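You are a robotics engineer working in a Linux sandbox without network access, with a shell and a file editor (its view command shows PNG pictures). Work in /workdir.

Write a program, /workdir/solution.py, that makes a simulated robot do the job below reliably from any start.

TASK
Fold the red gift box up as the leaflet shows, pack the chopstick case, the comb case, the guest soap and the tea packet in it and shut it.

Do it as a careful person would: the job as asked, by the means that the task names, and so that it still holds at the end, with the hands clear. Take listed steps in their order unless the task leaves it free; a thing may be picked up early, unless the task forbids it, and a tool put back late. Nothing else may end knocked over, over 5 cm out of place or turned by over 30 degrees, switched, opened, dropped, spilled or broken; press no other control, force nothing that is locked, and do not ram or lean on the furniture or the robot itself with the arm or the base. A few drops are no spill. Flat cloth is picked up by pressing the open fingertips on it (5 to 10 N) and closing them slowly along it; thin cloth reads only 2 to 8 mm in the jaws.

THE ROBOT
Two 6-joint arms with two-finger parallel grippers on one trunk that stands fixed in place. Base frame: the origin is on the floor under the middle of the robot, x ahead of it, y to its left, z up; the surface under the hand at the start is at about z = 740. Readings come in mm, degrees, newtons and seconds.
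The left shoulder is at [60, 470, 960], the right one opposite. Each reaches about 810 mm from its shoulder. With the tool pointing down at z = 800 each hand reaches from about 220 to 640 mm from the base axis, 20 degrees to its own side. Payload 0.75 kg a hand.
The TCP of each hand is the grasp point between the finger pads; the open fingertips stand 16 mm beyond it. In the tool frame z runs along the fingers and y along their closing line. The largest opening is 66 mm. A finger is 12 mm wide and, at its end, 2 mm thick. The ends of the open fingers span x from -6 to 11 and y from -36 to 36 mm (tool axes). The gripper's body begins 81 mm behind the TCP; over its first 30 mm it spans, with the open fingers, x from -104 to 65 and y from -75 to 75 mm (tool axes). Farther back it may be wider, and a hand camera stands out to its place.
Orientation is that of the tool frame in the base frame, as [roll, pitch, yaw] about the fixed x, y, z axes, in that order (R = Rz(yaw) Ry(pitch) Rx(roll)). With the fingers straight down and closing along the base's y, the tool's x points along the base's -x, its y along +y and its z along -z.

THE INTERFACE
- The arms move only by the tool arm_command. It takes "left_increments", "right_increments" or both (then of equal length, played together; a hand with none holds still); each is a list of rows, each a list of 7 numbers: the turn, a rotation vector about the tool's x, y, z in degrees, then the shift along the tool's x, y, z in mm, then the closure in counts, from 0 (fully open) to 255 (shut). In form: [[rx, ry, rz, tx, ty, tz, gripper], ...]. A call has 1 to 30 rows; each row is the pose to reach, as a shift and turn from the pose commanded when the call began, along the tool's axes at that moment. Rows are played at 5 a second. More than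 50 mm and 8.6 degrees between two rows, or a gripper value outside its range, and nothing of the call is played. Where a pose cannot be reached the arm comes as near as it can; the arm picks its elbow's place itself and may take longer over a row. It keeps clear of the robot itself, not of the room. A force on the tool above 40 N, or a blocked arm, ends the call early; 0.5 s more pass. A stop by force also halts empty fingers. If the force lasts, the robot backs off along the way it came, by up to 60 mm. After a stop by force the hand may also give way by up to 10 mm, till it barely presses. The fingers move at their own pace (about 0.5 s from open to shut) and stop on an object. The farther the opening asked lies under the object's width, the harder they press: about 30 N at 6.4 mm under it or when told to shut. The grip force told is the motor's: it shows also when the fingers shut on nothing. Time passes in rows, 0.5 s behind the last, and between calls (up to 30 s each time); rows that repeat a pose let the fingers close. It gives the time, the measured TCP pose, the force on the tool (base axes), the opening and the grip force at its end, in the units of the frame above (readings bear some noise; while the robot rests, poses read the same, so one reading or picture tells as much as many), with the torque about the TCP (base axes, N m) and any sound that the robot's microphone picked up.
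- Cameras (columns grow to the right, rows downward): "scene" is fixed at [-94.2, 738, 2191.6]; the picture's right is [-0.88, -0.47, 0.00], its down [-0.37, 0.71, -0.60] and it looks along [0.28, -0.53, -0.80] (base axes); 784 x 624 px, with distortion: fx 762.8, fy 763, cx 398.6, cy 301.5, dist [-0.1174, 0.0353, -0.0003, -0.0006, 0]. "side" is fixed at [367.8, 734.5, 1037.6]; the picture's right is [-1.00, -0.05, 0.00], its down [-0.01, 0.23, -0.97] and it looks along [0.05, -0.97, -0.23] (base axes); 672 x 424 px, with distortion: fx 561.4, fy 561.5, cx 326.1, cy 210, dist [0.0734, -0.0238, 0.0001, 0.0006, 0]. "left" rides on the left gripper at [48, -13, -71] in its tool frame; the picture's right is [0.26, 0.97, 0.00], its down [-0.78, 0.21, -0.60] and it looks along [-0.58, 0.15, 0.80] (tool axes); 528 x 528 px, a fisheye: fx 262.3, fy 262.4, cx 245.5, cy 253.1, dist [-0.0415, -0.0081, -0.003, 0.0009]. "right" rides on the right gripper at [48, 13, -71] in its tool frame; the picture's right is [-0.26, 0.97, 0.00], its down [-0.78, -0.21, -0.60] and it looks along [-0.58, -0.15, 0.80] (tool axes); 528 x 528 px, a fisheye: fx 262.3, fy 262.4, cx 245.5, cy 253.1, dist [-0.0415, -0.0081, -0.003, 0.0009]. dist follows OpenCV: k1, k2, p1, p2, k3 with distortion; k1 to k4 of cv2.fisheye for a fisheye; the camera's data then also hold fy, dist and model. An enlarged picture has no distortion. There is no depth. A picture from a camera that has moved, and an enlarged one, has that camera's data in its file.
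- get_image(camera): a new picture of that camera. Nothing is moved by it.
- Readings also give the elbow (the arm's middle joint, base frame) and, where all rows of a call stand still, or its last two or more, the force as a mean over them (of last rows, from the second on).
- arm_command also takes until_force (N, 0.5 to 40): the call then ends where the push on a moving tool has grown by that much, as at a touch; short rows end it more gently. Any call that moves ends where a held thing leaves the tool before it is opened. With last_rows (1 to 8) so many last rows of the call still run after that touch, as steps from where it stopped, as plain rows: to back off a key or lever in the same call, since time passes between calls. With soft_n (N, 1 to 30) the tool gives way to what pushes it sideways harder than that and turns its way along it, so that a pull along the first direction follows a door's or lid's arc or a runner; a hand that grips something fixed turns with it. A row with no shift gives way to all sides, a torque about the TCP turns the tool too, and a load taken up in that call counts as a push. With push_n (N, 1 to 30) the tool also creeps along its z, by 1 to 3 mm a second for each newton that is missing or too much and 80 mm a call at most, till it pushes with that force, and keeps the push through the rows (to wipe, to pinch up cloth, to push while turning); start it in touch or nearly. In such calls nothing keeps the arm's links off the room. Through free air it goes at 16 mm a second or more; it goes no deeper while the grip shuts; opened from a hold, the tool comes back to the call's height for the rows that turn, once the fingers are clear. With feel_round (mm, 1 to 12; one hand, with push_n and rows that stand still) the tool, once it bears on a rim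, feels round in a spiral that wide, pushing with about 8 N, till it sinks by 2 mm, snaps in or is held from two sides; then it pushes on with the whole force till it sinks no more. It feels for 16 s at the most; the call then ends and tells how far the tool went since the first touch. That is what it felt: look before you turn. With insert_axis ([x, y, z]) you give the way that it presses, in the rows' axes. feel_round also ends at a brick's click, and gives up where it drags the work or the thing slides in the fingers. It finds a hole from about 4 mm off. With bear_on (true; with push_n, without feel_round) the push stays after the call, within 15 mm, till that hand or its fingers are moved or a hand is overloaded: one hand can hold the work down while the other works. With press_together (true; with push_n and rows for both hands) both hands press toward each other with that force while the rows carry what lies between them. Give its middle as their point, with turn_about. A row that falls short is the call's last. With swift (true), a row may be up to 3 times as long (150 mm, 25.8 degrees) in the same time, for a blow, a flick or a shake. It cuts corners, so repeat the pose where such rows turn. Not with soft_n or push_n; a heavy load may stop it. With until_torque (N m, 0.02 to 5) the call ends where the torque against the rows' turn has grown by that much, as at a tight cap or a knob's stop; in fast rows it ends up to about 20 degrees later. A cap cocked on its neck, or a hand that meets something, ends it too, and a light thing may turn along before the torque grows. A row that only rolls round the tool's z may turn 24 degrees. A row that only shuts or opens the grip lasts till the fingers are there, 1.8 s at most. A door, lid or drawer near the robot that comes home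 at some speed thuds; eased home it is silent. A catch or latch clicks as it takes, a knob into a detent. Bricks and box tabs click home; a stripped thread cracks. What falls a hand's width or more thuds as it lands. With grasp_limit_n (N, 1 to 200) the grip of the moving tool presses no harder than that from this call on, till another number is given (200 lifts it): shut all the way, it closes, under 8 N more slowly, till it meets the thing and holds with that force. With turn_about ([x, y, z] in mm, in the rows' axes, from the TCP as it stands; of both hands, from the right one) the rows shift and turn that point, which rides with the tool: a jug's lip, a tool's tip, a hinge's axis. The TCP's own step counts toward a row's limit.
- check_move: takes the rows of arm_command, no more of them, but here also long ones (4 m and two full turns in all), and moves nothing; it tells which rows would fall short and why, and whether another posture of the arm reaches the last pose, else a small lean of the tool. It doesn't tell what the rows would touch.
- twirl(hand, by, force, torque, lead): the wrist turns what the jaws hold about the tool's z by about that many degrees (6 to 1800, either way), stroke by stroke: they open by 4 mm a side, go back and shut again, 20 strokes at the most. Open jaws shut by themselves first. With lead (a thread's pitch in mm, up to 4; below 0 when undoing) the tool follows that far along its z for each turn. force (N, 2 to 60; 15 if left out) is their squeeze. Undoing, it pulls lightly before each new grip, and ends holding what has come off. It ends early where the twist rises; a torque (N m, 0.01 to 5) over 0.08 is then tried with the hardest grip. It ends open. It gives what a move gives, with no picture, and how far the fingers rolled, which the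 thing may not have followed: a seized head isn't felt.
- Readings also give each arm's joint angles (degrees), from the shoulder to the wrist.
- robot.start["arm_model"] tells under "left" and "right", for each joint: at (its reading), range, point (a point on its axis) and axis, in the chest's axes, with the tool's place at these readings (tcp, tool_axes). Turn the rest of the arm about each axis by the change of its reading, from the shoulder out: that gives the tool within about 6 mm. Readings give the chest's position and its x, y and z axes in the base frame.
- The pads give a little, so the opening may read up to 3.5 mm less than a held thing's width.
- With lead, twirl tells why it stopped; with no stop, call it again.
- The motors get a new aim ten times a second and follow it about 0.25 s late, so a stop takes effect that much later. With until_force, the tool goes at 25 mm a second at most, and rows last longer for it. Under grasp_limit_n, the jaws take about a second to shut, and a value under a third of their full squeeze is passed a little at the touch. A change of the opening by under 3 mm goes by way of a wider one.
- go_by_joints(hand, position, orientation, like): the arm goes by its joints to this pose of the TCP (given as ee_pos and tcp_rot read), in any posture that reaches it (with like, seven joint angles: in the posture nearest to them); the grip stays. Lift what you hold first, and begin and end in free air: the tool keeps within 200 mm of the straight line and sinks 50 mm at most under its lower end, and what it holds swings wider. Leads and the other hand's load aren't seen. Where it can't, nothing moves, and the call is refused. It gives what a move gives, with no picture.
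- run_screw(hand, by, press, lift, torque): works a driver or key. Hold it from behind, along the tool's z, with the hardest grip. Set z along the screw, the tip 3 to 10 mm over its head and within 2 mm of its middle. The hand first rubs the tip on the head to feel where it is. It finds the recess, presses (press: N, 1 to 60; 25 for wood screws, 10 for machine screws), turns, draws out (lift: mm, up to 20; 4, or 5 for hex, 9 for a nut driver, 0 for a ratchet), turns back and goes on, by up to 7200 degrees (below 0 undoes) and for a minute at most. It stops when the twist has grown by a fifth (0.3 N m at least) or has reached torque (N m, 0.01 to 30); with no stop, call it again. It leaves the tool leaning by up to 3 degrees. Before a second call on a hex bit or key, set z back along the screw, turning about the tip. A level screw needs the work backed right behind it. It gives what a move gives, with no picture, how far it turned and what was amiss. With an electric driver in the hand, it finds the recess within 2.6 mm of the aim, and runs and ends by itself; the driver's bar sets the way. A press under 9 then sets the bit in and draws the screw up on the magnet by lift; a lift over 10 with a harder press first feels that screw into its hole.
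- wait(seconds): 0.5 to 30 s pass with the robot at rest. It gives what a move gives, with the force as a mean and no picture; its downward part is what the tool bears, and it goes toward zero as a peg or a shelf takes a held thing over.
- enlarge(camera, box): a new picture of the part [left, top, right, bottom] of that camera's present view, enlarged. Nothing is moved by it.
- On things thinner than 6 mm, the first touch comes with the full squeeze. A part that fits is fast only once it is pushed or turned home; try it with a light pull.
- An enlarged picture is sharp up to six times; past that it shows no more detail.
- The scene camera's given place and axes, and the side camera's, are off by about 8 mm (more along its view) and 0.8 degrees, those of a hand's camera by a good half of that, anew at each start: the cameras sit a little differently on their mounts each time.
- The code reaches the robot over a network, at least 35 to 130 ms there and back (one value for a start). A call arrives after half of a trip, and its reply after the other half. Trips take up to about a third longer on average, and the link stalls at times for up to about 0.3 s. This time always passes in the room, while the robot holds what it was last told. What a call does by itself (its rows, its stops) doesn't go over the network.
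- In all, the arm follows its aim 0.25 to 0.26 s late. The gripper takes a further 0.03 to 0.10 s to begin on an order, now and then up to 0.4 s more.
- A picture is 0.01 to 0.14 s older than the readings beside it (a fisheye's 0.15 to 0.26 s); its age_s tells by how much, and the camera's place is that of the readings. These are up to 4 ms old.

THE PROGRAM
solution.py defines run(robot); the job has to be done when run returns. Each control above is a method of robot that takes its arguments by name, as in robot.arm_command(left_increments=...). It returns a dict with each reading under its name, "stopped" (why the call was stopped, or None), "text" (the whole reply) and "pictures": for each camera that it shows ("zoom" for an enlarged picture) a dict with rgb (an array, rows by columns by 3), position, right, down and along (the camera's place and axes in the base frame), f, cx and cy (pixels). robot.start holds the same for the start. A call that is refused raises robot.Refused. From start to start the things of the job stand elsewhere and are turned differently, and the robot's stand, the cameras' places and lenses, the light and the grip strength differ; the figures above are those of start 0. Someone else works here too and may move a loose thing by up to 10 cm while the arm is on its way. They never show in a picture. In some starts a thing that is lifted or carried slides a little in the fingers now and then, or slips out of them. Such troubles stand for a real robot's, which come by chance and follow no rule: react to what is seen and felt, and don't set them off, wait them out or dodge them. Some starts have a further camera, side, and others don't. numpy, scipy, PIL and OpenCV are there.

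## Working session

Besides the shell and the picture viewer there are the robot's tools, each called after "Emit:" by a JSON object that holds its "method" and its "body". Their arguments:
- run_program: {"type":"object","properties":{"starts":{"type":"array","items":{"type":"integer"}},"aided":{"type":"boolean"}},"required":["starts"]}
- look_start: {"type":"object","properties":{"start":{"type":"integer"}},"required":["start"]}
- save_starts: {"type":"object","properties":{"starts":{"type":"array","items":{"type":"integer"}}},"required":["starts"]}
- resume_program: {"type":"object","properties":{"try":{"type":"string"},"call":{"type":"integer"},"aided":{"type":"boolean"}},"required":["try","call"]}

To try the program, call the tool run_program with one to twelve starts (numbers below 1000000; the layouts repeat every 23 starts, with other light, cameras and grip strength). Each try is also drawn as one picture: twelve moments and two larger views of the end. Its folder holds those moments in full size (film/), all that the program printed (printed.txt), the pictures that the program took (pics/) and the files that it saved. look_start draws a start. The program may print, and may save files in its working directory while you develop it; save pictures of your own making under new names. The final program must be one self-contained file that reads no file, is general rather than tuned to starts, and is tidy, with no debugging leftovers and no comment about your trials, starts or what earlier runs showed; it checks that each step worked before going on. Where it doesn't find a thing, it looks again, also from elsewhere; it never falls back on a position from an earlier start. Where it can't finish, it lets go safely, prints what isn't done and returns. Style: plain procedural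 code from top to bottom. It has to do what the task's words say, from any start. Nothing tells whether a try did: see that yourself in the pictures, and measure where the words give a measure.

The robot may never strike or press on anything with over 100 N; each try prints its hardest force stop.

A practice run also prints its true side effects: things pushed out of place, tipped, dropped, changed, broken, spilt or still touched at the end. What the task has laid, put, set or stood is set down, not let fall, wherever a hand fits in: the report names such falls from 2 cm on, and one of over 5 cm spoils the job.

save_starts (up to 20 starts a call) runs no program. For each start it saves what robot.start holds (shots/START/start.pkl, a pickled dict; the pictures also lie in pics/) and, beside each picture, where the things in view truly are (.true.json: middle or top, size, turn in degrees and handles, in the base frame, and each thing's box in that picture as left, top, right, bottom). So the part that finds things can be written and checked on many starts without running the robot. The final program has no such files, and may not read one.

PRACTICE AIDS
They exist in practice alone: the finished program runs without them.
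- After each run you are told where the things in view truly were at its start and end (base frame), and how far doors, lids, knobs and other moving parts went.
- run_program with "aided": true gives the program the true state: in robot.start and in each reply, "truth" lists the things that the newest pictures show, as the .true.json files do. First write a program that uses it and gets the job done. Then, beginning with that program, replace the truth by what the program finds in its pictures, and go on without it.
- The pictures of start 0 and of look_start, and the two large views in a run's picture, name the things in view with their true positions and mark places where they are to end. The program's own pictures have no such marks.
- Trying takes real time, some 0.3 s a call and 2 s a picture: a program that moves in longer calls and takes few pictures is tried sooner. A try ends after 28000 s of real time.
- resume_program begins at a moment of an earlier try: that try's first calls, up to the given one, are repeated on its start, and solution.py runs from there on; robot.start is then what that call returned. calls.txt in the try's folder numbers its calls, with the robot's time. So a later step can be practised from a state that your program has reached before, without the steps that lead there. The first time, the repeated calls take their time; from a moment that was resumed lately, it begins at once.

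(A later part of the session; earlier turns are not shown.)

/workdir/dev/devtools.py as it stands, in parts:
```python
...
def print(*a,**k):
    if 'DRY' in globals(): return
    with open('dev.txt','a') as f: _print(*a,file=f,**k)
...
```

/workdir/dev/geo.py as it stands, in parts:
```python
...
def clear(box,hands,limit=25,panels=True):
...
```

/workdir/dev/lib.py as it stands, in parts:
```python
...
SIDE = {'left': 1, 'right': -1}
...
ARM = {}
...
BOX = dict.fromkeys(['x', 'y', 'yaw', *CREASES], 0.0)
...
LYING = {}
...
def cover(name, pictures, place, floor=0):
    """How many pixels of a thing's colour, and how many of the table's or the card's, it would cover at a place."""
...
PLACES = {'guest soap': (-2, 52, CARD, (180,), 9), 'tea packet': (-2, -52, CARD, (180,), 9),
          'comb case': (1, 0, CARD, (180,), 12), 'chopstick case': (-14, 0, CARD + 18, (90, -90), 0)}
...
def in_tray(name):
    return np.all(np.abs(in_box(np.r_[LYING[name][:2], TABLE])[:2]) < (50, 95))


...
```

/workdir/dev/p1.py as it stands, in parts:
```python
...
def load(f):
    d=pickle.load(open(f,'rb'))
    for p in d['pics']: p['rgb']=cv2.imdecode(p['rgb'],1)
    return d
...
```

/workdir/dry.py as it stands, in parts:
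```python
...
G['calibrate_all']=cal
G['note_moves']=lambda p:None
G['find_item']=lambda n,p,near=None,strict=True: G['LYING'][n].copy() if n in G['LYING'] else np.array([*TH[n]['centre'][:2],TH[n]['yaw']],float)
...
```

```bash
cd /workdir && cat > dev/v1.py <<'EOF'
from p1 import *
import os
for d in sorted(glob.glob('/workdir/runs/06[45]_*')):
    if not os.path.exists(d+'/blind.pkl'): continue
    bl=pickle.load(open(d+'/blind.pkl','rb'))
    for h in SIDE: ARM[h]=dict(blind=bl[h])
    out=[]
    for f in sorted(glob.glob(d+'/item_*.pkl')):
        k=load(f); BOX.update(k['BOX']); LYING.clear(); LYING.update(k['LYING']); n=k['name']
        if k['mark']!='pack_things' or len(k['pics'])!=1 or n not in LYING or not in_tray(n): continue
        o=cover(n,k['pics'],LYING[n],PLACES[n][2]); out.append('%s %d/%d/%d'%(n[:3],*(100*o/o.sum())))
    print(d[-11:],*out,sep='  ')
EOF
cd dev && python3 v1.py; cd ..; for s in 14 3; do python3 dry.py $s | tail -32 | cut -c1-200; done
```

```text
064_start81
064_start82
064_start83  gue 93/0/6  tea 99/0/0
064_start84
064_start85  gue 98/0/1  tea 87/0/12  com 62/0/37  cho 86/9/3
064_start86
064_start87
064_start88
064_start89  gue 96/0/3  tea 97/0/2  com 73/0/26  cho 88/8/2
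064_start90
064_start91  gue 94/0/5  tea 93/0/6  com 78/0/21  cho 60/34/4
064_start96
065_start81  gue 96/0/3  tea 95/0/4  com 90/0/9  cho 93/0/6
065_start82  gue 96/0/3  tea 88/0/11  com 75/3/20  cho 61/34/4
065_start83  gue 91/0/8  tea 97/0/2  com 87/0/12  cho 89/7/2
065_start84  gue 95/0/4  tea 96/0/3  com 77/5/16  cho 62/31/6
065_start86  gue 98/0/1  tea 93/0/6  com 76/0/23  cho 93/2/3
065_start89  gue 97/0/2  tea 88/0/11  com 90/0/9  cho 87/8/3
065_start90  gue 97/0/2  tea 81/0/18  com 79/0/20  cho 58/30/11
065_start92  gue 93/0/6  tea 99/0/0  com 78/0/21  cho 95/3/0
065_start93
065_start94  gue 93/0/6  tea 86/0/13  com 85/0/14  cho 91/2/5
065_start95  gue 98/0/1  tea 99/0/0  com 98/0/1  cho 94/0/5
065_start97  gue 91/3/5  tea 96/0/3  com 81/0/18  cho 59/35/4
   plan clear_the_way guest soap [573. 113. -30.] (('left', (180, 8, 0, 12)), array([279., 165., 745.]))
guest soap Lrail/board:18  !! left SH 63 ELBOW 30 SPIN 162
place_blank 
raise_right_flap 
crease 
crease front Lrail/plate:15  !! right PITCH 24 STEP 19
crease back   !! right SH 60 PITCH 20 STEP 27  !! left SH 60
raise_back Rrail/table:17
raise_front Rrail/plate:10
fold_left_ears 
left back ear Ldummy/board:18 Lwrist/board:5 Lrail/table:15 Lrail/board:13  !! left PITCH 25
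left front ear Lfish/plate:14
raise_left_flap 
lock_left_side 
under 
outer   !! left SPIN 164  !! right SPIN 172
roll Lrail/Rrail:8  !! right SPIN 168
fold_right_ears Lrail/Rrail:18
right back ear Rrail/rightinner:4
right front ear   !! right PITCH 26
lock_right_side   !! right SPIN 168
bring_near Rrail/lid:-10 Rrail/rightwing:-10 Rwrist/lid:-17 Rwrist/tuck:-13 Rfish/lid:-22 Rwrist/rightwing:3 Rfish/rightwing:-10
   plan clear_the_way comb case [ 422. -419.   14.] (('right', (0, 0, 0, 0)), array([ 362., -405.,  745.]))
   plan clear_the_way guest soap [521. 156.  93.] (('left', (180, 8, 0, 0)), array([279., 165., 745.]))
comb case 
guest soap   !! left SH 63 ELBOW 30
place_blank 
raise_right_flap 
crease 
crease front Lrail/plate:15  !! right PITCH 24 STEP 19
crease back   !! right SH 60 PITCH 20 STEP 27  !! left SH 60
raise_back Rrail/table:17
raise_front Rrail/plate:10
fold_left_ears 
left back ear Lwrist/board:5 Ldummy/board:18 Lrail/table:15 Lrail/board:13  !! left PITCH 25
left front ear Lfish/plate:14
raise_left_flap 
lock_left_side 
under 
outer   !! left SPIN 164  !! right SPIN 172
roll Lrail/Rrail:8  !! right SPIN 168
fold_right_ears Lrail/Rrail:18
right back ear Rrail/rightinner:4
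right front ear   !! right PITCH 26
lock_right_side   !! right SPIN 168
bring_near Rrail/lid:-10 Rrail/rightwing:-10 Rwrist/lid:-17 Rwrist/tuck:-13 Rfish/lid:-22 Rwrist/rightwing:3 Rfish/rightwing:-10Traceback (most recent call last):
  File "/workdir/dry.py", line 98, in <module>
    try: G['run'](f); import time; print('dry ok, time',round(f.t),'cpu',round(time.process_time()))
         ~~~~~~~~^^^
  File "/workdir/solution.py", line 2134, in run
    if phase(step.__name__): step()
                             ~~~~^^
  File "/workdir/solution.py", line 1952, in pack_things
    transfer(name, lambda: packing_plan(name, (14, 8)))
    ~~~~~~~~^^^^^^^^^^^^^^^^^^^^^^^^^^^^^^^^^^^^^^^^^^^
  File "/workdir/dry.py", line 91, in transfer
    return tr(name,m)
  File "/workdir/solution.py", line 1619, in transfer
    if (in_tray(name) and shows_in_tray(hand, name)) or look_down(hand, name) < 40:
                          ~~~~~~~~~~~~~^^^^^^^^^^^^
  File "/workdir/solution.py", line 1559, in shows_in_tray
    own, glare, card = cover(name, [take(hand)], LYING[name], PLACES[name][2])
                       ~~~~~^^^^^^^^^^^^^^^^^^^^^^^^^^^^^^^^^^^^^^^^^^^^^^^^^^
  File "/workdir/solution.py", line 936, in cover
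    hull = cv2.convexHull(np.float32(project(picture, corners)))[:, 0]
                                     ~~~~~~~^^^^^^^^^^^^^^^^^^
  File "/workdir/solution.py", line 491, in project
    R, t = pose or picture['pose']
                   ~~~~~~~^^^^^^^^
TypeError: 'NoneType' object is not subscriptable
Traceback (most recent call last):
  File "/workdir/dry.py", line 98, in <module>
    try: G['run'](f); import time; print('dry ok, time',round(f.t),'cpu',round(time.process_time()))
         ~~~~~~~~^^^
  File "/workdir/solution.py", line 2134, in run
    if phase(step.__name__): step()
                             ~~~~^^
  File "/workdir/solution.py", line 1952, in pack_things
    transfer(name, lambda: packing_plan(name, (14, 8)))
    ~~~~~~~~^^^^^^^^^^^^^^^^^^^^^^^^^^^^^^^^^^^^^^^^^^^
  File "/workdir/dry.py", line 91, in transfer
    return tr(name,m)
  File "/workdir/solution.py", line 1619, in transfer
    if (in_tray(name) and shows_in_tray(hand, name)) or look_down(hand, name) < 40:
                          ~~~~~~~~~~~~~^^^^^^^^^^^^
  File "/workdir/solution.py", line 1559, in shows_in_tray
    own, glare, card = cover(name, [take(hand)], LYING[name], PLACES[name][2])
                       ~~~~~^^^^^^^^^^^^^^^^^^^^^^^^^^^^^^^^^^^^^^^^^^^^^^^^^^
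  File "/workdir/solution.py", line 936, in cover
    hull = cv2.convexHull(np.float32(project(picture, corners)))[:, 0]
                                     ~~~~~~~^^^^^^^^^^^^^^^^^^
  File "/workdir/solution.py", line 491, in project
    R, t = pose or picture['pose']
                   ~~~~~~~^^^^^^^^
TypeError: 'NoneType' object is not subscriptable
```

```bash
cd /workdir && sed -i "s/^G\['note_moves'\]=lambda p:None/G['note_moves']=lambda p:None; G['shows_in_tray']=lambda *a:True/" dry.py && for s in 14; do python3 dry.py $s | tail -28 | cut -c1-200; done
```

```text
left front ear Lfish/plate:14
raise_left_flap 
lock_left_side 
under 
outer   !! left SPIN 164  !! right SPIN 172
roll Lrail/Rrail:8  !! right SPIN 168
fold_right_ears Lrail/Rrail:18
right back ear Rrail/rightinner:4
right front ear   !! right PITCH 26
lock_right_side   !! right SPIN 168
bring_near Rrail/lid:-10 Rrail/rightwing:-10 Rwrist/lid:-17 Rwrist/tuck:-13 Rfish/lid:-22 Rwrist/rightwing:3 Rfish/rightwing:-10
tea packet 
comb case 
chopstick case Lfp/post1:15 Lrail/post2:16 Lrail/lid:4
fold_tuck 
fold_left_wing Lrail/board:6
fold_right_wing Lfish/leftwing:3
close_box Lfish/leftwing:3 Lrail/board:17  !! left SH 63
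steer 96   !! left SH 62
steer 82 
steer 74 
steer 66 
steer 60 
steer 50 
steer 40 
steer 30 
steer 18 
press 
```

Emit:
{"method": "run_program", "body": {"starts": [81,82,84,93,98,99,100,101,102,103,108,110], "aided": true}}

```text
start 81: the program ran to its end; ended at 1192 s after 658 calls; force stops 0; side effects: none; picture: runs/066_start81/film.png
truly, at the start (base frame, mm): red gift box middle [349.0, -140.0, 741.0], turned -58.0 degrees; chopstick case middle [331.0, 254.0, 748.0], turned -126.0 degrees; red gift box inside top [352.0, -138.0, 742.0], turned -58.0 degrees; comb case middle [529.0, -472.0, 748.0], turned 103.0 degrees; guest soap middle [525.0, 131.0, 749.0], turned 24.0 degrees; tea packet middle [389.0, -413.0, 749.0], turned 62.0 degrees; red gift box left back ear middle [354.0, 9.0, 741.0], turned to 0.0 degrees (shut 90.0, open 0.0); red gift box left lid wing middle [433.0, 47.0, 741.0], turned to 0.0 degrees (shut 90.0, open 0.0); red gift box left wall top middle [264.0, -4.0, 741.0], turned to 0.0 degrees (shut 90.0, open 0.0); red gift box left inner wall middle [248.0, 22.0, 741.0], turned to 0.0 degrees (shut 90.0, open 0.0); red gift box left outer wall middle [280.0, -30.0, 741.0], turned to 0.0 degrees (shut 90.0, open 0.0); red gift box back wall middle [420.0, -95.0, 741.0], turned to -0.0 degrees (shut 90.0, open 0.0); red gift box right inner wall middle [449.0, -302.0, 741.0], turned to 0.0 degrees (shut 90.0, open 0.0); red gift box right front ear middle [343.0, -288.0, 741.0], turned to -0.0 degrees (shut 90.0, open 0.0); red gift box lid middle [491.0, -51.0, 741.0], turned to -0.0 degrees (shut 90.0, open 0.0); red gift box right wall top middle [433.0, -276.0, 741.0], turned to 0.0 degrees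 (shut 90.0, open 0.0)
truly, at the end (base frame, mm): red gift box middle [339.0, -32.0, 741.0], turned -91.0 degrees; chopstick case middle [326.0, -30.0, 768.0], turned -91.0 degrees; red gift box inside top [343.0, -32.0, 742.0], turned -91.0 degrees; comb case middle [345.0, -34.0, 750.0], turned 0.0 degrees; guest soap middle [335.0, 21.0, 751.0], turned 178.0 degrees; tea packet middle [336.0, -86.0, 751.0], turned -180.0 degrees; knurled post middle [325.0, 345.0, 780.0], turned 90.0 degrees; knurled post middle [415.0, 345.0, 780.0], turned 90.0 degrees; red gift box right wall top middle [338.0, -131.0, 798.0], turned to 90.4 degrees (shut 90.0, open 0.0); red gift box left wall top middle [340.0, 67.0, 798.0], turned to 92.9 degrees (shut 90.0, open 0.0); red gift box right outer wall middle [338.0, -133.0, 770.0], turned to 89.5 degrees (shut 90.0, open 0.0); red gift box left outer wall middle [340.0, 69.0, 770.0], turned to 89.5 degrees (shut 90.0, open 0.0); red gift box right lid wing middle [343.0, -125.0, 774.0], turned to 88.6 degrees (shut 90.0, open 0.0); red gift box right back ear middle [372.0, -131.0, 770.0], turned to 89.5 degrees (shut 90.0, open 0.0); red gift box left lid wing middle [345.0, 61.0, 774.0], turned to 88.1 degrees (shut 90.0, open 0.0); red gift box left back ear middle [374.0, 67.0, 770.0], turned to 89.5 degrees (shut 90.0, open 0.0)
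truly, parts that move: red gift box left back ear turns from 90 (shut) to 0 (open) degrees: 0 at the start, -11.8 to 148 on the way, 89.5 at the end; red gift box left lid wing turns from 90 (shut) to 0 (open) degrees: 0 at the start, -12.5 to 146.2 on the way, 88.1 at the end; red gift box left wall top turns from 90 (shut) to 0 (open) degrees: 0 at the start, 0 to 129.7 on the way, 92.9 at the end; red gift box left inner wall turns from 90 (shut) to 0 (open) degrees: 0 at the start, 0 to 105.5 on the way, 87.2 at the end; red gift box left outer wall turns from 90 (shut) to 0 (open) degrees: 0 at the start, -0.1 to 91 on the way, 89.5 at the end; red gift box back wall turns from 90 (shut) to 0 (open) degrees: -0 at the start, -0.7 to 86 on the way, 85.9 at the end; red gift box right inner wall turns from 90 (shut) to 0 (open) degrees: 0 at the start, 0 to 106.1 on the way, 89.2 at the end; red gift box right front ear turns from 90 (shut) to 0 (open) degrees: -0 at the start, -9.4 to 147.2 on the way, 89.5 at the end
DONE 1192 cpu 37

start 82: the program ran to its end; ended at 748 s after 422 calls; force stops 0; side effects: gift box right side is still touched; gift box left side is still touched; gift box left inner is still touched; picture: runs/066_start82/film.png
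truly, at the start (base frame, mm): red gift box middle [344.0, -84.0, 741.0], turned -98.0 degrees; chopstick case middle [555.0, 127.0, 748.0], turned -126.0 degrees; red gift box inside top [348.0, -85.0, 742.0], turned -98.0 degrees; comb case middle [496.0, -406.0, 748.0], turned 89.0 degrees; guest soap middle [390.0, 191.0, 749.0], turned -110.0 degrees; tea packet middle [288.0, -428.0, 749.0], turned 141.0 degrees; red gift box left outer wall middle [362.0, 44.0, 741.0], turned to 0.0 degrees (shut 90.0, open 0.0); red gift box left wall top middle [366.0, 74.0, 741.0], turned to 0.0 degrees (shut 90.0, open 0.0); red gift box left front ear middle [279.0, 49.0, 741.0], turned to -0.0 degrees (shut 90.0, open 0.0); red gift box left inner wall middle [371.0, 104.0, 741.0], turned to 0.0 degrees (shut 90.0, open 0.0); red gift box left back ear middle [443.0, 25.0, 741.0], turned to 0.0 degrees (shut 90.0, open 0.0); red gift box front wall middle [260.0, -72.0, 741.0], turned to 0.0 degrees (shut 90.0, open 0.0); red gift box back wall middle [427.0, -97.0, 741.0], turned to -0.0 degrees (shut 90.0, open 0.0); red gift box left lid wing middle [528.0, 4.0, 741.0], turned to 0.0 degrees (shut 90.0, open 0.0); red gift box lid middle [510.0, -108.0, 741.0], turned to -0.0 degrees (shut 90.0, open 0.0); red gift box right outer wall middle [325.0, -213.0, 741.0], turned to 0.0 degrees (shut 90.0, open 0.0)
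truly, at the end (base frame, mm): red gift box middle [415.0, 42.0, 743.0], turned -91.0 degrees; chopstick case middle [288.0, 209.0, 748.0], turned -120.0 degrees; red gift box inside top [419.0, 42.0, 744.0], turned -91.0 degrees; comb case middle [496.0, -406.0, 748.0], turned 89.0 degrees; guest soap middle [368.0, 209.0, 749.0], turned 179.0 degrees; tea packet middle [288.0, -428.0, 749.0], turned 141.0 degrees; red gift box left outer wall middle [417.0, 143.0, 770.0], turned to 90.1 degrees (shut 90.0, open 0.0); red gift box left inner wall middle [416.0, 138.0, 770.0], turned to 88.9 degrees (shut 90.0, open 0.0); red gift box right inner wall middle [414.0, -32.0, 810.0], turned to 8.3 degrees (shut 90.0, open 0.0); red gift box left front ear middle [383.0, 141.0, 770.0], turned to 89.7 degrees (shut 90.0, open 0.0); red gift box right wall top middle [413.0, -61.0, 802.0], turned to 70.6 degrees (shut 90.0, open 0.0); red gift box left wall top middle [416.0, 141.0, 798.0], turned to 91.7 degrees (shut 90.0, open 0.0); red gift box left back ear middle [450.0, 140.0, 770.0], turned to 89.7 degrees (shut 90.0, open 0.0); red gift box right outer wall middle [413.0, -61.0, 773.0], turned to 85.0 degrees (shut 90.0, open 0.0); red gift box right front ear middle [380.0, -56.0, 773.0], turned to 88.9 degrees (shut 90.0, open 0.0); red gift box right back ear middle [447.0, -57.0, 773.0], turned to 88.9 degrees (shut 90.0, open 0.0)
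truly, parts that move: red gift box left outer wall turns from 90 (shut) to 0 (open) degrees: 0 at the start, -0.1 to 90.8 on the way, 90.1 at the end; red gift box left wall top turns from 90 (shut) to 0 (open) degrees: 0 at the start, -0.6 to 128.2 on the way, 91.7 at the end; red gift box left front ear turns from 90 (shut) to 0 (open) degrees: -0 at the start, -12.8 to 148.5 on the way, 89.7 at the end; red gift box left inner wall turns from 90 (shut) to 0 (open) degrees: 0 at the start, 0 to 106.2 on the way, 88.9 at the end; red gift box left back ear turns from 90 (shut) to 0 (open) degrees: 0 at the start, -12 to 147.5 on the way, 89.7 at the end; red gift box front wall turns from 90 (shut) to 0 (open) degrees: 0 at the start, 0 to 146.9 on the way, 85.8 at the end; red gift box back wall turns from 90 (shut) to 0 (open) degrees: -0 at the start, -0.7 to 85.7 on the way, 85.7 at the end; red gift box left lid wing turns from 90 (shut) to 0 (open) degrees: 0 at the start, 0 to 1.2 on the way, 1 at the end
FAILED in lock_right_side 418 Failed('the right hand cannot reach [406. -40. 804.]')

start 84: the program ran to its end; ended at 1225 s after 672 calls; force stops 0; side effects: none; picture: runs/066_start84/film.png
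truly, at the start (base frame, mm): red gift box middle [353.0, -89.0, 741.0], turned -117.0 degrees; chopstick case middle [365.0, 226.0, 748.0], turned -161.0 degrees; red gift box inside top [357.0, -91.0, 742.0], turned -117.0 degrees; comb case middle [396.0, -340.0, 748.0], turned -140.0 degrees; guest soap middle [584.0, 107.0, 749.0], turned -59.0 degrees; tea packet middle [587.0, -325.0, 749.0], turned -44.0 degrees; red gift box left front ear middle [334.0, 58.0, 741.0], turned to -0.0 degrees (shut 90.0, open 0.0); red gift box left outer wall middle [411.0, 27.0, 741.0], turned to 0.0 degrees (shut 90.0, open 0.0); red gift box left wall top middle [425.0, 54.0, 741.0], turned to 0.0 degrees (shut 90.0, open 0.0); red gift box left inner wall middle [439.0, 81.0, 741.0], turned to 0.0 degrees (shut 90.0, open 0.0); red gift box front wall middle [278.0, -51.0, 741.0], turned to 0.0 degrees (shut 90.0, open 0.0); red gift box left back ear middle [482.0, -16.0, 741.0], turned to 0.0 degrees (shut 90.0, open 0.0); red gift box right back ear middle [372.0, -236.0, 741.0], turned to 0.0 degrees (shut 90.0, open 0.0); red gift box right outer wall middle [295.0, -204.0, 741.0], turned to 0.0 degrees (shut 90.0, open 0.0); red gift box right wall top middle [281.0, -232.0, 741.0], turned to 0.0 degrees (shut 90.0, open 0.0); red gift box right inner wall middle [267.0, -259.0, 741.0], turned to 0.0 degrees (shut 90.0, open 0.0)
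truly, at the end (base frame, mm): red gift box middle [343.0, -28.0, 741.0], turned -90.0 degrees; chopstick case middle [331.0, -29.0, 768.0], turned -90.0 degrees; red gift box inside top [347.0, -28.0, 742.0], turned -90.0 degrees; comb case middle [345.0, -28.0, 750.0], turned 0.0 degrees; guest soap middle [339.0, 24.0, 751.0], turned 1.0 degrees; tea packet middle [343.0, -80.0, 751.0], turned 1.0 degrees; knurled post middle [325.0, 345.0, 780.0], turned 90.0 degrees; knurled post middle [415.0, 345.0, 780.0], turned 90.0 degrees; red gift box left wall top middle [343.0, 71.0, 798.0], turned to 92.8 degrees (shut 90.0, open 0.0); red gift box right wall top middle [343.0, -127.0, 798.0], turned to 90.6 degrees (shut 90.0, open 0.0); red gift box left outer wall middle [343.0, 73.0, 770.0], turned to 89.5 degrees (shut 90.0, open 0.0); red gift box right outer wall middle [343.0, -129.0, 770.0], turned to 89.5 degrees (shut 90.0, open 0.0); red gift box left lid wing middle [347.0, 65.0, 775.0], turned to 88.1 degrees (shut 90.0, open 0.0); red gift box right lid wing middle [347.0, -121.0, 774.0], turned to 88.6 degrees (shut 90.0, open 0.0); red gift box left back ear middle [376.0, 71.0, 769.0], turned to 89.5 degrees (shut 90.0, open 0.0); red gift box right back ear middle [376.0, -126.0, 769.0], turned to 89.5 degrees (shut 90.0, open 0.0)
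truly, parts that move: red gift box left front ear turns from 90 (shut) to 0 (open) degrees: -0 at the start, -9.3 to 145.9 on the way, 89.5 at the end; red gift box left outer wall turns from 90 (shut) to 0 (open) degrees: 0 at the start, -0.1 to 90.7 on the way, 89.5 at the end; red gift box left wall top turns from 90 (shut) to 0 (open) degrees: 0 at the start, -1.3 to 127.7 on the way, 92.8 at the end; red gift box left inner wall turns from 90 (shut) to 0 (open) degrees: 0 at the start, 0 to 105.2 on the way, 87.2 at the end; red gift box front wall turns from 90 (shut) to 0 (open) degrees: 0 at the start, 0 to 145.2 on the way, 85.9 at the end; red gift box left back ear turns from 90 (shut) to 0 (open) degrees: 0 at the start, -12.4 to 149.7 on the way, 89.5 at the end; red gift box right back ear turns from 90 (shut) to 0 (open) degrees: 0 at the start, -1.2 to 142.8 on the way, 89.5 at the end; red gift box right outer wall turns from 90 (shut) to 0 (open) degrees: 0 at the start, 0 to 90.4 on the way, 89.5 at the end
DONE 1225 cpu 37

start 93: the program ran to its end; ended at 1230 s after 671 calls; force stops 0; side effects: none; picture: runs/066_start93/film.png
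truly, at the start (base frame, mm): red gift box middle [371.0, -160.0, 741.0], turned -95.0 degrees; chopstick case middle [406.0, 178.0, 748.0], turned -20.0 degrees; red gift box inside top [375.0, -160.0, 742.0], turned -95.0 degrees; comb case middle [572.0, -459.0, 748.0], turned -76.0 degrees; guest soap middle [341.0, 293.0, 749.0], turned 175.0 degrees; tea packet middle [559.0, -361.0, 749.0], turned 176.0 degrees; red gift box left inner wall middle [388.0, 30.0, 741.0], turned to 0.0 degrees (shut 90.0, open 0.0); red gift box left wall top middle [385.0, 0.0, 741.0], turned to 0.0 degrees (shut 90.0, open 0.0); red gift box left outer wall middle [382.0, -31.0, 741.0], turned to 0.0 degrees (shut 90.0, open 0.0); red gift box left front ear middle [299.0, -30.0, 741.0], turned to -0.0 degrees (shut 90.0, open 0.0); red gift box left back ear middle [464.0, -45.0, 741.0], turned to 0.0 degrees (shut 90.0, open 0.0); red gift box front wall middle [287.0, -153.0, 741.0], turned to 0.0 degrees (shut 90.0, open 0.0); red gift box right inner wall middle [355.0, -350.0, 741.0], turned to 0.0 degrees (shut 90.0, open 0.0); red gift box right wall top middle [358.0, -320.0, 741.0], turned to 0.0 degrees (shut 90.0, open 0.0); red gift box right back ear middle [443.0, -290.0, 741.0], turned to 0.0 degrees (shut 90.0, open 0.0); red gift box left lid wing middle [550.0, -61.0, 741.0], turned to 0.0 degrees (shut 90.0, open 0.0)
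truly, at the end (base frame, mm): red gift box middle [328.0, -28.0, 741.0], turned -89.0 degrees; chopstick case middle [315.0, -28.0, 768.0], turned -89.0 degrees; guest soap middle [326.0, 30.0, 751.0], turned 0.0 degrees; tea packet middle [329.0, -79.0, 751.0], turned 1.0 degrees; knurled post middle [325.0, 345.0, 780.0], turned 90.0 degrees; knurled post middle [415.0, 345.0, 780.0], turned 90.0 degrees; red gift box left wall top middle [326.0, 70.0, 798.0], turned to 89.9 degrees (shut 90.0, open 0.0); red gift box right wall top middle [330.0, -127.0, 798.0], turned to 90.1 degrees (shut 90.0, open 0.0); red gift box left outer wall middle [326.0, 73.0, 770.0], turned to 89.5 degrees (shut 90.0, open 0.0); red gift box left lid wing middle [331.0, 65.0, 774.0], turned to 88.1 degrees (shut 90.0, open 0.0); red gift box left back ear middle [360.0, 71.0, 770.0], turned to 89.5 degrees (shut 90.0, open 0.0); red gift box left inner wall middle [326.0, 68.0, 770.0], turned to 90.2 degrees (shut 90.0, open 0.0); red gift box right outer wall middle [330.0, -129.0, 770.0], turned to 89.5 degrees (shut 90.0, open 0.0); red gift box right lid wing middle [335.0, -121.0, 774.0], turned to 88.6 degrees (shut 90.0, open 0.0); red gift box right back ear middle [364.0, -126.0, 770.0], turned to 89.5 degrees (shut 90.0, open 0.0); red gift box left front ear middle [292.0, 69.0, 770.0], turned to 89.4 degrees (shut 90.0, open 0.0)
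truly, parts that move: red gift box left inner wall turns from 90 (shut) to 0 (open) degrees: 0 at the start, 0 to 107 on the way, 90.2 at the end; red gift box left wall top turns from 90 (shut) to 0 (open) degrees: 0 at the start, -1.3 to 125.2 on the way, 89.9 at the end; red gift box left outer wall turns from 90 (shut) to 0 (open) degrees: 0 at the start, -0.1 to 90.3 on the way, 89.5 at the end; red gift box left front ear turns from 90 (shut) to 0 (open) degrees: -0 at the start, -6.4 to 147.1 on the way, 89.4 at the end; red gift box left back ear turns from 90 (shut) to 0 (open) degrees: 0 at the start, -11.9 to 144.4 on the way, 89.5 at the end; red gift box front wall turns from 90 (shut) to 0 (open) degrees: 0 at the start, 0 to 143.2 on the way, 84.2 at the end; red gift box right inner wall turns from 90 (shut) to 0 (open) degrees: 0 at the start, 0 to 106.8 on the way, 89.5 at the end; red gift box right wall top turns from 90 (shut) to 0 (open) degrees: 0 at the start, 0 to 127.2 on the way, 90.1 at the end
DONE 1230 cpu 39

start 98: the program ran to its end; ended at 758 s after 424 calls; force stops 0; side effects: gift box right side is still touched; gift box right inner is still touched; gift box left side is still touched; gift box left inner is still touched; picture: runs/066_start98/film.png
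truly, at the start (base frame, mm): red gift box middle [325.0, -95.0, 741.0], turned -87.0 degrees; chopstick case middle [380.0, 207.0, 748.0], turned 61.0 degrees; red gift box inside top [329.0, -95.0, 742.0], turned -87.0 degrees; comb case middle [463.0, -514.0, 748.0], turned -70.0 degrees; guest soap middle [544.0, 100.0, 749.0], turned -96.0 degrees; tea packet middle [552.0, -351.0, 749.0], turned 0.0 degrees; red gift box left outer wall middle [318.0, 34.0, 741.0], turned to 0.0 degrees (shut 90.0, open 0.0); red gift box left wall top middle [316.0, 65.0, 741.0], turned to 0.0 degrees (shut 90.0, open 0.0); red gift box left back ear middle [401.0, 32.0, 741.0], turned to 0.0 degrees (shut 90.0, open 0.0); red gift box left inner wall middle [314.0, 95.0, 741.0], turned to 0.0 degrees (shut 90.0, open 0.0); red gift box left front ear middle [235.0, 23.0, 741.0], turned to -0.0 degrees (shut 90.0, open 0.0); red gift box left lid wing middle [488.0, 28.0, 741.0], turned to 0.0 degrees (shut 90.0, open 0.0); red gift box back wall middle [409.0, -90.0, 741.0], turned to -0.0 degrees (shut 90.0, open 0.0); red gift box front wall middle [241.0, -100.0, 741.0], turned to 0.0 degrees (shut 90.0, open 0.0); red gift box right inner wall middle [335.0, -285.0, 741.0], turned to 0.0 degrees (shut 90.0, open 0.0); red gift box right wall top middle [334.0, -255.0, 741.0], turned to 0.0 degrees (shut 90.0, open 0.0)
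truly, at the end (base frame, mm): red gift box middle [415.0, 45.0, 743.0], turned -91.0 degrees; chopstick case middle [303.0, 202.0, 748.0], turned 30.0 degrees; red gift box inside top [419.0, 45.0, 744.0], turned -91.0 degrees; comb case middle [463.0, -514.0, 748.0], turned -70.0 degrees; guest soap middle [306.0, 275.0, 749.0], turned 121.0 degrees; tea packet middle [552.0, -351.0, 749.0], turned 0.0 degrees; red gift box left inner wall middle [416.0, 142.0, 770.0], turned to 86.2 degrees (shut 90.0, open 0.0); red gift box left outer wall middle [416.0, 147.0, 770.0], turned to 89.7 degrees (shut 90.0, open 0.0); red gift box right inner wall middle [414.0, -36.0, 817.0], turned to 8.0 degrees (shut 90.0, open 0.0); red gift box left wall top middle [416.0, 145.0, 798.0], turned to 94.3 degrees (shut 90.0, open 0.0); red gift box left front ear middle [382.0, 145.0, 770.0], turned to 89.5 degrees (shut 90.0, open 0.0); red gift box right wall top middle [414.0, -63.0, 803.0], turned to 64.9 degrees (shut 90.0, open 0.0); red gift box left back ear middle [449.0, 144.0, 770.0], turned to 89.5 degrees (shut 90.0, open 0.0); red gift box right outer wall middle [414.0, -60.0, 774.0], turned to 79.2 degrees (shut 90.0, open 0.0); red gift box right front ear middle [380.0, -53.0, 774.0], turned to 88.1 degrees (shut 90.0, open 0.0); red gift box right back ear middle [447.0, -54.0, 774.0], turned to 88.1 degrees (shut 90.0, open 0.0)
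truly, parts that move: red gift box left outer wall turns from 90 (shut) to 0 (open) degrees: 0 at the start, -0.1 to 91 on the way, 89.7 at the end; red gift box left wall top turns from 90 (shut) to 0 (open) degrees: 0 at the start, -1.3 to 128.3 on the way, 94.3 at the end; red gift box left back ear turns from 90 (shut) to 0 (open) degrees: 0 at the start, -11.9 to 148 on the way, 89.5 at the end; red gift box left inner wall turns from 90 (shut) to 0 (open) degrees: 0 at the start, 0 to 91.2 on the way, 86.2 at the end; red gift box left front ear turns from 90 (shut) to 0 (open) degrees: -0 at the start, -6.4 to 148.4 on the way, 89.5 at the end; red gift box left lid wing turns from 90 (shut) to 0 (open) degrees: 0 at the start, 0 to 1.3 on the way, 1 at the end; red gift box back wall turns from 90 (shut) to 0 (open) degrees: -0 at the start, -0.8 to 85.7 on the way, 85.6 at the end; red gift box front wall turns from 90 (shut) to 0 (open) degrees: 0 at the start, 0 to 143.4 on the way, 85.7 at the end
FAILED in lock_right_side 420 Failed('the right hand cannot reach [405. -44. 804.]')

start 99: the program ran to its end; ended at 737 s after 434 calls; force stops 0; side effects: gift box right side is still touched; gift box left side is still touched; gift box left inner is still touched; picture: runs/066_start99/film.png
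truly, at the start (base frame, mm): red gift box middle [345.0, -85.0, 741.0], turned -60.0 degrees; chopstick case middle [396.0, 224.0, 748.0], turned -7.0 degrees; red gift box inside top [348.0, -83.0, 742.0], turned -60.0 degrees; comb case middle [282.0, -401.0, 748.0], turned 115.0 degrees; guest soap middle [518.0, 134.0, 750.0], turned -48.0 degrees; tea packet middle [459.0, -384.0, 749.0], turned -99.0 degrees; red gift box left outer wall middle [279.0, 27.0, 741.0], turned to 0.0 degrees (shut 90.0, open 0.0); red gift box left wall top middle [264.0, 53.0, 741.0], turned to -0.0 degrees (shut 90.0, open 0.0); red gift box left inner wall middle [248.0, 79.0, 741.0], turned to -0.0 degrees (shut 90.0, open 0.0); red gift box left back ear middle [354.0, 63.0, 741.0], turned to 0.0 degrees (shut 90.0, open 0.0); red gift box right front ear middle [336.0, -233.0, 741.0], turned to -0.0 degrees (shut 90.0, open 0.0); red gift box left front ear middle [211.0, -21.0, 741.0], turned to 0.0 degrees (shut 90.0, open 0.0); red gift box right outer wall middle [410.0, -197.0, 741.0], turned to -0.0 degrees (shut 90.0, open 0.0); red gift box right wall top middle [426.0, -223.0, 741.0], turned to -0.0 degrees (shut 90.0, open 0.0); red gift box right inner wall middle [441.0, -250.0, 741.0], turned to -0.0 degrees (shut 90.0, open 0.0); red gift box left lid wing middle [434.0, 99.0, 741.0], turned to 0.0 degrees (shut 90.0, open 0.0)
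truly, at the end (base frame, mm): red gift box middle [420.0, 43.0, 742.0], turned -91.0 degrees; chopstick case middle [396.0, 224.0, 748.0], turned -7.0 degrees; red gift box inside top [424.0, 43.0, 743.0], turned -91.0 degrees; comb case middle [282.0, -401.0, 748.0], turned 115.0 degrees; guest soap middle [273.0, 179.0, 749.0], turned 0.0 degrees; tea packet middle [371.0, -409.0, 749.0], turned 180.0 degrees; red gift box left outer wall middle [421.0, 144.0, 770.0], turned to 90.2 degrees (shut 90.0, open 0.0); red gift box left inner wall middle [421.0, 139.0, 770.0], turned to 89.8 degrees (shut 90.0, open 0.0); red gift box right inner wall middle [419.0, -27.0, 807.0], turned to 8.3 degrees (shut 90.0, open 0.0); red gift box left front ear middle [388.0, 142.0, 770.0], turned to 89.7 degrees (shut 90.0, open 0.0); red gift box right wall top middle [418.0, -56.0, 800.0], turned to 70.3 degrees (shut 90.0, open 0.0); red gift box left wall top middle [421.0, 141.0, 798.0], turned to 90.8 degrees (shut 90.0, open 0.0); red gift box left back ear middle [455.0, 141.0, 770.0], turned to 89.7 degrees (shut 90.0, open 0.0); red gift box right outer wall middle [418.0, -58.0, 771.0], turned to 89.0 degrees (shut 90.0, open 0.0); red gift box right front ear middle [385.0, -54.0, 771.0], turned to 91.9 degrees (shut 90.0, open 0.0); red gift box right back ear middle [452.0, -56.0, 771.0], turned to 89.4 degrees (shut 90.0, open 0.0)
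truly, parts that move: red gift box left outer wall turns from 90 (shut) to 0 (open) degrees: 0 at the start, -0.1 to 90.8 on the way, 90.2 at the end; red gift box left wall top turns from 90 (shut) to 0 (open) degrees: -0 at the start, -0.8 to 128.4 on the way, 90.8 at the end; red gift box left inner wall turns from 90 (shut) to 0 (open) degrees: -0 at the start, -0 to 107.6 on the way, 89.8 at the end; red gift box left back ear turns from 90 (shut) to 0 (open) degrees: 0 at the start, -11.6 to 152.7 on the way, 89.7 at the end; red gift box right front ear turns from 90 (shut) to 0 (open) degrees: -0 at the start, -10 to 154.2 on the way, 91.9 at the end; red gift box left front ear turns from 90 (shut) to 0 (open) degrees: 0 at the start, -10 to 147.3 on the way, 89.7 at the end; red gift box right outer wall turns from 90 (shut) to 0 (open) degrees: -0 at the start, -0.1 to 89 on the way, 89 at the end; red gift box right wall top turns from 90 (shut) to 0 (open) degrees: -0 at the start, -0 to 125.6 on the way, 70.3 at the end
FAILED in lock_right_side 430 Failed('the right hand cannot reach [408. -37. 804.]')

start 100: the program ran to its end; ended at 1251 s after 692 calls; force stops 0; side effects: none; picture: runs/066_start100/film.png
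truly, at the start (base frame, mm): red gift box middle [406.0, -130.0, 741.0], turned -122.0 degrees; chopstick case middle [602.0, 90.0, 748.0], turned 145.0 degrees; red gift box inside top [409.0, -132.0, 742.0], turned -122.0 degrees; comb case middle [362.0, -394.0, 748.0], turned 77.0 degrees; guest soap middle [455.0, 140.0, 749.0], turned 112.0 degrees; tea packet middle [682.0, -351.0, 749.0], turned -167.0 degrees; red gift box right back ear middle [410.0, -278.0, 741.0], turned to 0.0 degrees (shut 90.0, open 0.0); red gift box right lid wing middle [488.0, -317.0, 741.0], turned to 0.0 degrees (shut 90.0, open 0.0); red gift box right inner wall middle [304.0, -291.0, 741.0], turned to 0.0 degrees (shut 90.0, open 0.0); red gift box right wall top middle [320.0, -265.0, 741.0], turned to 0.0 degrees (shut 90.0, open 0.0); red gift box right outer wall middle [337.0, -239.0, 741.0], turned to 0.0 degrees (shut 90.0, open 0.0); red gift box lid middle [548.0, -220.0, 741.0], turned to -0.0 degrees (shut 90.0, open 0.0); red gift box left front ear middle [402.0, 19.0, 741.0], turned to -0.0 degrees (shut 90.0, open 0.0); red gift box back wall middle [478.0, -175.0, 741.0], turned to -0.0 degrees (shut 90.0, open 0.0); red gift box front wall middle [335.0, -85.0, 741.0], turned to 0.0 degrees (shut 90.0, open 0.0); red gift box tuck flap middle [616.0, -263.0, 741.0], turned to -0.0 degrees (shut 90.0, open 0.0)
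truly, at the end (base frame, mm): red gift box middle [345.0, -39.0, 741.0], turned -91.0 degrees; chopstick case middle [332.0, -34.0, 768.0], turned 89.0 degrees; red gift box inside top [349.0, -39.0, 742.0], turned -91.0 degrees; comb case middle [346.0, -33.0, 750.0], turned 177.0 degrees; guest soap middle [345.0, 19.0, 751.0], turned 179.0 degrees; tea packet middle [339.0, -91.0, 751.0], turned 179.0 degrees; knurled post middle [325.0, 345.0, 780.0], turned 90.0 degrees; knurled post middle [415.0, 345.0, 780.0], turned 90.0 degrees; red gift box left wall top middle [347.0, 60.0, 798.0], turned to 91.5 degrees (shut 90.0, open 0.0); red gift box right wall top middle [344.0, -138.0, 798.0], turned to 91.1 degrees (shut 90.0, open 0.0); red gift box left outer wall middle [347.0, 62.0, 770.0], turned to 89.5 degrees (shut 90.0, open 0.0); red gift box right outer wall middle [344.0, -140.0, 770.0], turned to 89.5 degrees (shut 90.0, open 0.0); red gift box left lid wing middle [351.0, 54.0, 774.0], turned to 88.3 degrees (shut 90.0, open 0.0); red gift box right lid wing middle [348.0, -132.0, 774.0], turned to 88.6 degrees (shut 90.0, open 0.0); red gift box left back ear middle [380.0, 59.0, 770.0], turned to 89.5 degrees (shut 90.0, open 0.0); red gift box right back ear middle [377.0, -138.0, 770.0], turned to 89.5 degrees (shut 90.0, open 0.0)
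truly, parts that move: red gift box right back ear turns from 90 (shut) to 0 (open) degrees: 0 at the start, -1.2 to 143.6 on the way, 89.5 at the end; red gift box right lid wing turns from 90 (shut) to 0 (open) degrees: 0 at the start, 0 to 145.9 on the way, 88.6 at the end; red gift box right inner wall turns from 90 (shut) to 0 (open) degrees: 0 at the start, 0 to 104.9 on the way, 88.6 at the end; red gift box right wall top turns from 90 (shut) to 0 (open) degrees: 0 at the start, 0 to 128.2 on the way, 91.1 at the end; red gift box right outer wall turns from 90 (shut) to 0 (open) degrees: 0 at the start, 0 to 90.4 on the way, 89.5 at the end; red gift box lid turns from 90 (shut) to 0 (open) degrees: -0 at the start, -1.6 to 96.3 on the way, 96.2 at the end; red gift box left front ear turns from 90 (shut) to 0 (open) degrees: -0 at the start, -7.1 to 146.6 on the way, 89.5 at the end; red gift box back wall turns from 90 (shut) to 0 (open) degrees: -0 at the start, -0.8 to 85.9 on the way, 85.9 at the end
DONE 1250 cpu 39

start 101: the program ran to its end; ended at 1250 s after 686 calls; force stops 0; side effects: none; picture: runs/066_start101/film.png
truly, at the start (base frame, mm): red gift box middle [362.0, -110.0, 741.0], turned -91.0 degrees; chopstick case middle [322.0, 215.0, 748.0], turned -45.0 degrees; red gift box inside top [366.0, -110.0, 742.0], turned -91.0 degrees; comb case middle [309.0, -510.0, 748.0], turned -144.0 degrees; guest soap middle [538.0, 106.0, 749.0], turned 88.0 degrees; tea packet middle [552.0, -375.0, 749.0], turned 98.0 degrees; red gift box left wall top middle [367.0, 51.0, 741.0], turned to 0.0 degrees (shut 90.0, open 0.0); red gift box left outer wall middle [366.0, 20.0, 741.0], turned to 0.0 degrees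 (shut 90.0, open 0.0); red gift box right inner wall middle [357.0, -300.0, 741.0], turned to 0.0 degrees (shut 90.0, open 0.0); red gift box left inner wall middle [367.0, 81.0, 741.0], turned to 0.0 degrees (shut 90.0, open 0.0); red gift box right wall top middle [358.0, -270.0, 741.0], turned to 0.0 degrees (shut 90.0, open 0.0); red gift box left front ear middle [283.0, 16.0, 741.0], turned to -0.0 degrees (shut 90.0, open 0.0); red gift box right outer wall middle [359.0, -239.0, 741.0], turned to 0.0 degrees (shut 90.0, open 0.0); red gift box left back ear middle [448.0, 11.0, 741.0], turned to 0.0 degrees (shut 90.0, open 0.0); red gift box right front ear middle [276.0, -230.0, 741.0], turned to -0.0 degrees (shut 90.0, open 0.0); red gift box right back ear middle [442.0, -235.0, 741.0], turned to 0.0 degrees (shut 90.0, open 0.0)
truly, at the end (base frame, mm): red gift box middle [331.0, -41.0, 741.0], turned -87.0 degrees; chopstick case middle [319.0, -42.0, 768.0], turned -88.0 degrees; red gift box inside top [335.0, -41.0, 742.0], turned -87.0 degrees; comb case middle [332.0, -34.0, 750.0], turned -1.0 degrees; guest soap middle [333.0, 18.0, 751.0], turned 0.0 degrees; tea packet middle [325.0, -93.0, 751.0], turned -179.0 degrees; knurled post middle [325.0, 345.0, 780.0], turned 90.0 degrees; knurled post middle [415.0, 345.0, 780.0], turned 90.0 degrees; red gift box right wall top middle [335.0, -140.0, 798.0], turned to 90.2 degrees (shut 90.0, open 0.0); red gift box left wall top middle [326.0, 57.0, 798.0], turned to 90.8 degrees (shut 90.0, open 0.0); red gift box right outer wall middle [335.0, -142.0, 770.0], turned to 89.5 degrees (shut 90.0, open 0.0); red gift box left outer wall middle [326.0, 60.0, 770.0], turned to 89.5 degrees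 (shut 90.0, open 0.0); red gift box left back ear middle [360.0, 59.0, 770.0], turned to 89.5 degrees (shut 90.0, open 0.0); red gift box right lid wing middle [340.0, -134.0, 774.0], turned to 88.7 degrees (shut 90.0, open 0.0); red gift box left lid wing middle [332.0, 51.0, 774.0], turned to 90.0 degrees (shut 90.0, open 0.0); red gift box right back ear middle [369.0, -138.0, 770.0], turned to 89.5 degrees (shut 90.0, open 0.0)
truly, parts that move: red gift box left wall top turns from 90 (shut) to 0 (open) degrees: 0 at the start, -0.4 to 127.6 on the way, 90.8 at the end; red gift box left outer wall turns from 90 (shut) to 0 (open) degrees: 0 at the start, -0.1 to 90.8 on the way, 89.5 at the end; red gift box right inner wall turns from 90 (shut) to 0 (open) degrees: 0 at the start, 0 to 107.3 on the way, 89.3 at the end; red gift box left inner wall turns from 90 (shut) to 0 (open) degrees: 0 at the start, 0 to 107.1 on the way, 89.2 at the end; red gift box right wall top turns from 90 (shut) to 0 (open) degrees: 0 at the start, 0 to 123 on the way, 90.2 at the end; red gift box left front ear turns from 90 (shut) to 0 (open) degrees: -0 at the start, -7.1 to 147.4 on the way, 89.4 at the end; red gift box right outer wall turns from 90 (shut) to 0 (open) degrees: 0 at the start, 0 to 90.3 on the way, 89.5 at the end; red gift box left back ear turns from 90 (shut) to 0 (open) degrees: 0 at the start, -11.9 to 146.8 on the way, 89.5 at the end
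DONE 1250 cpu 43

start 102: the program ran to its end; ended at 1197 s after 671 calls; force stops 0; side effects: none; picture: runs/066_start102/film.png
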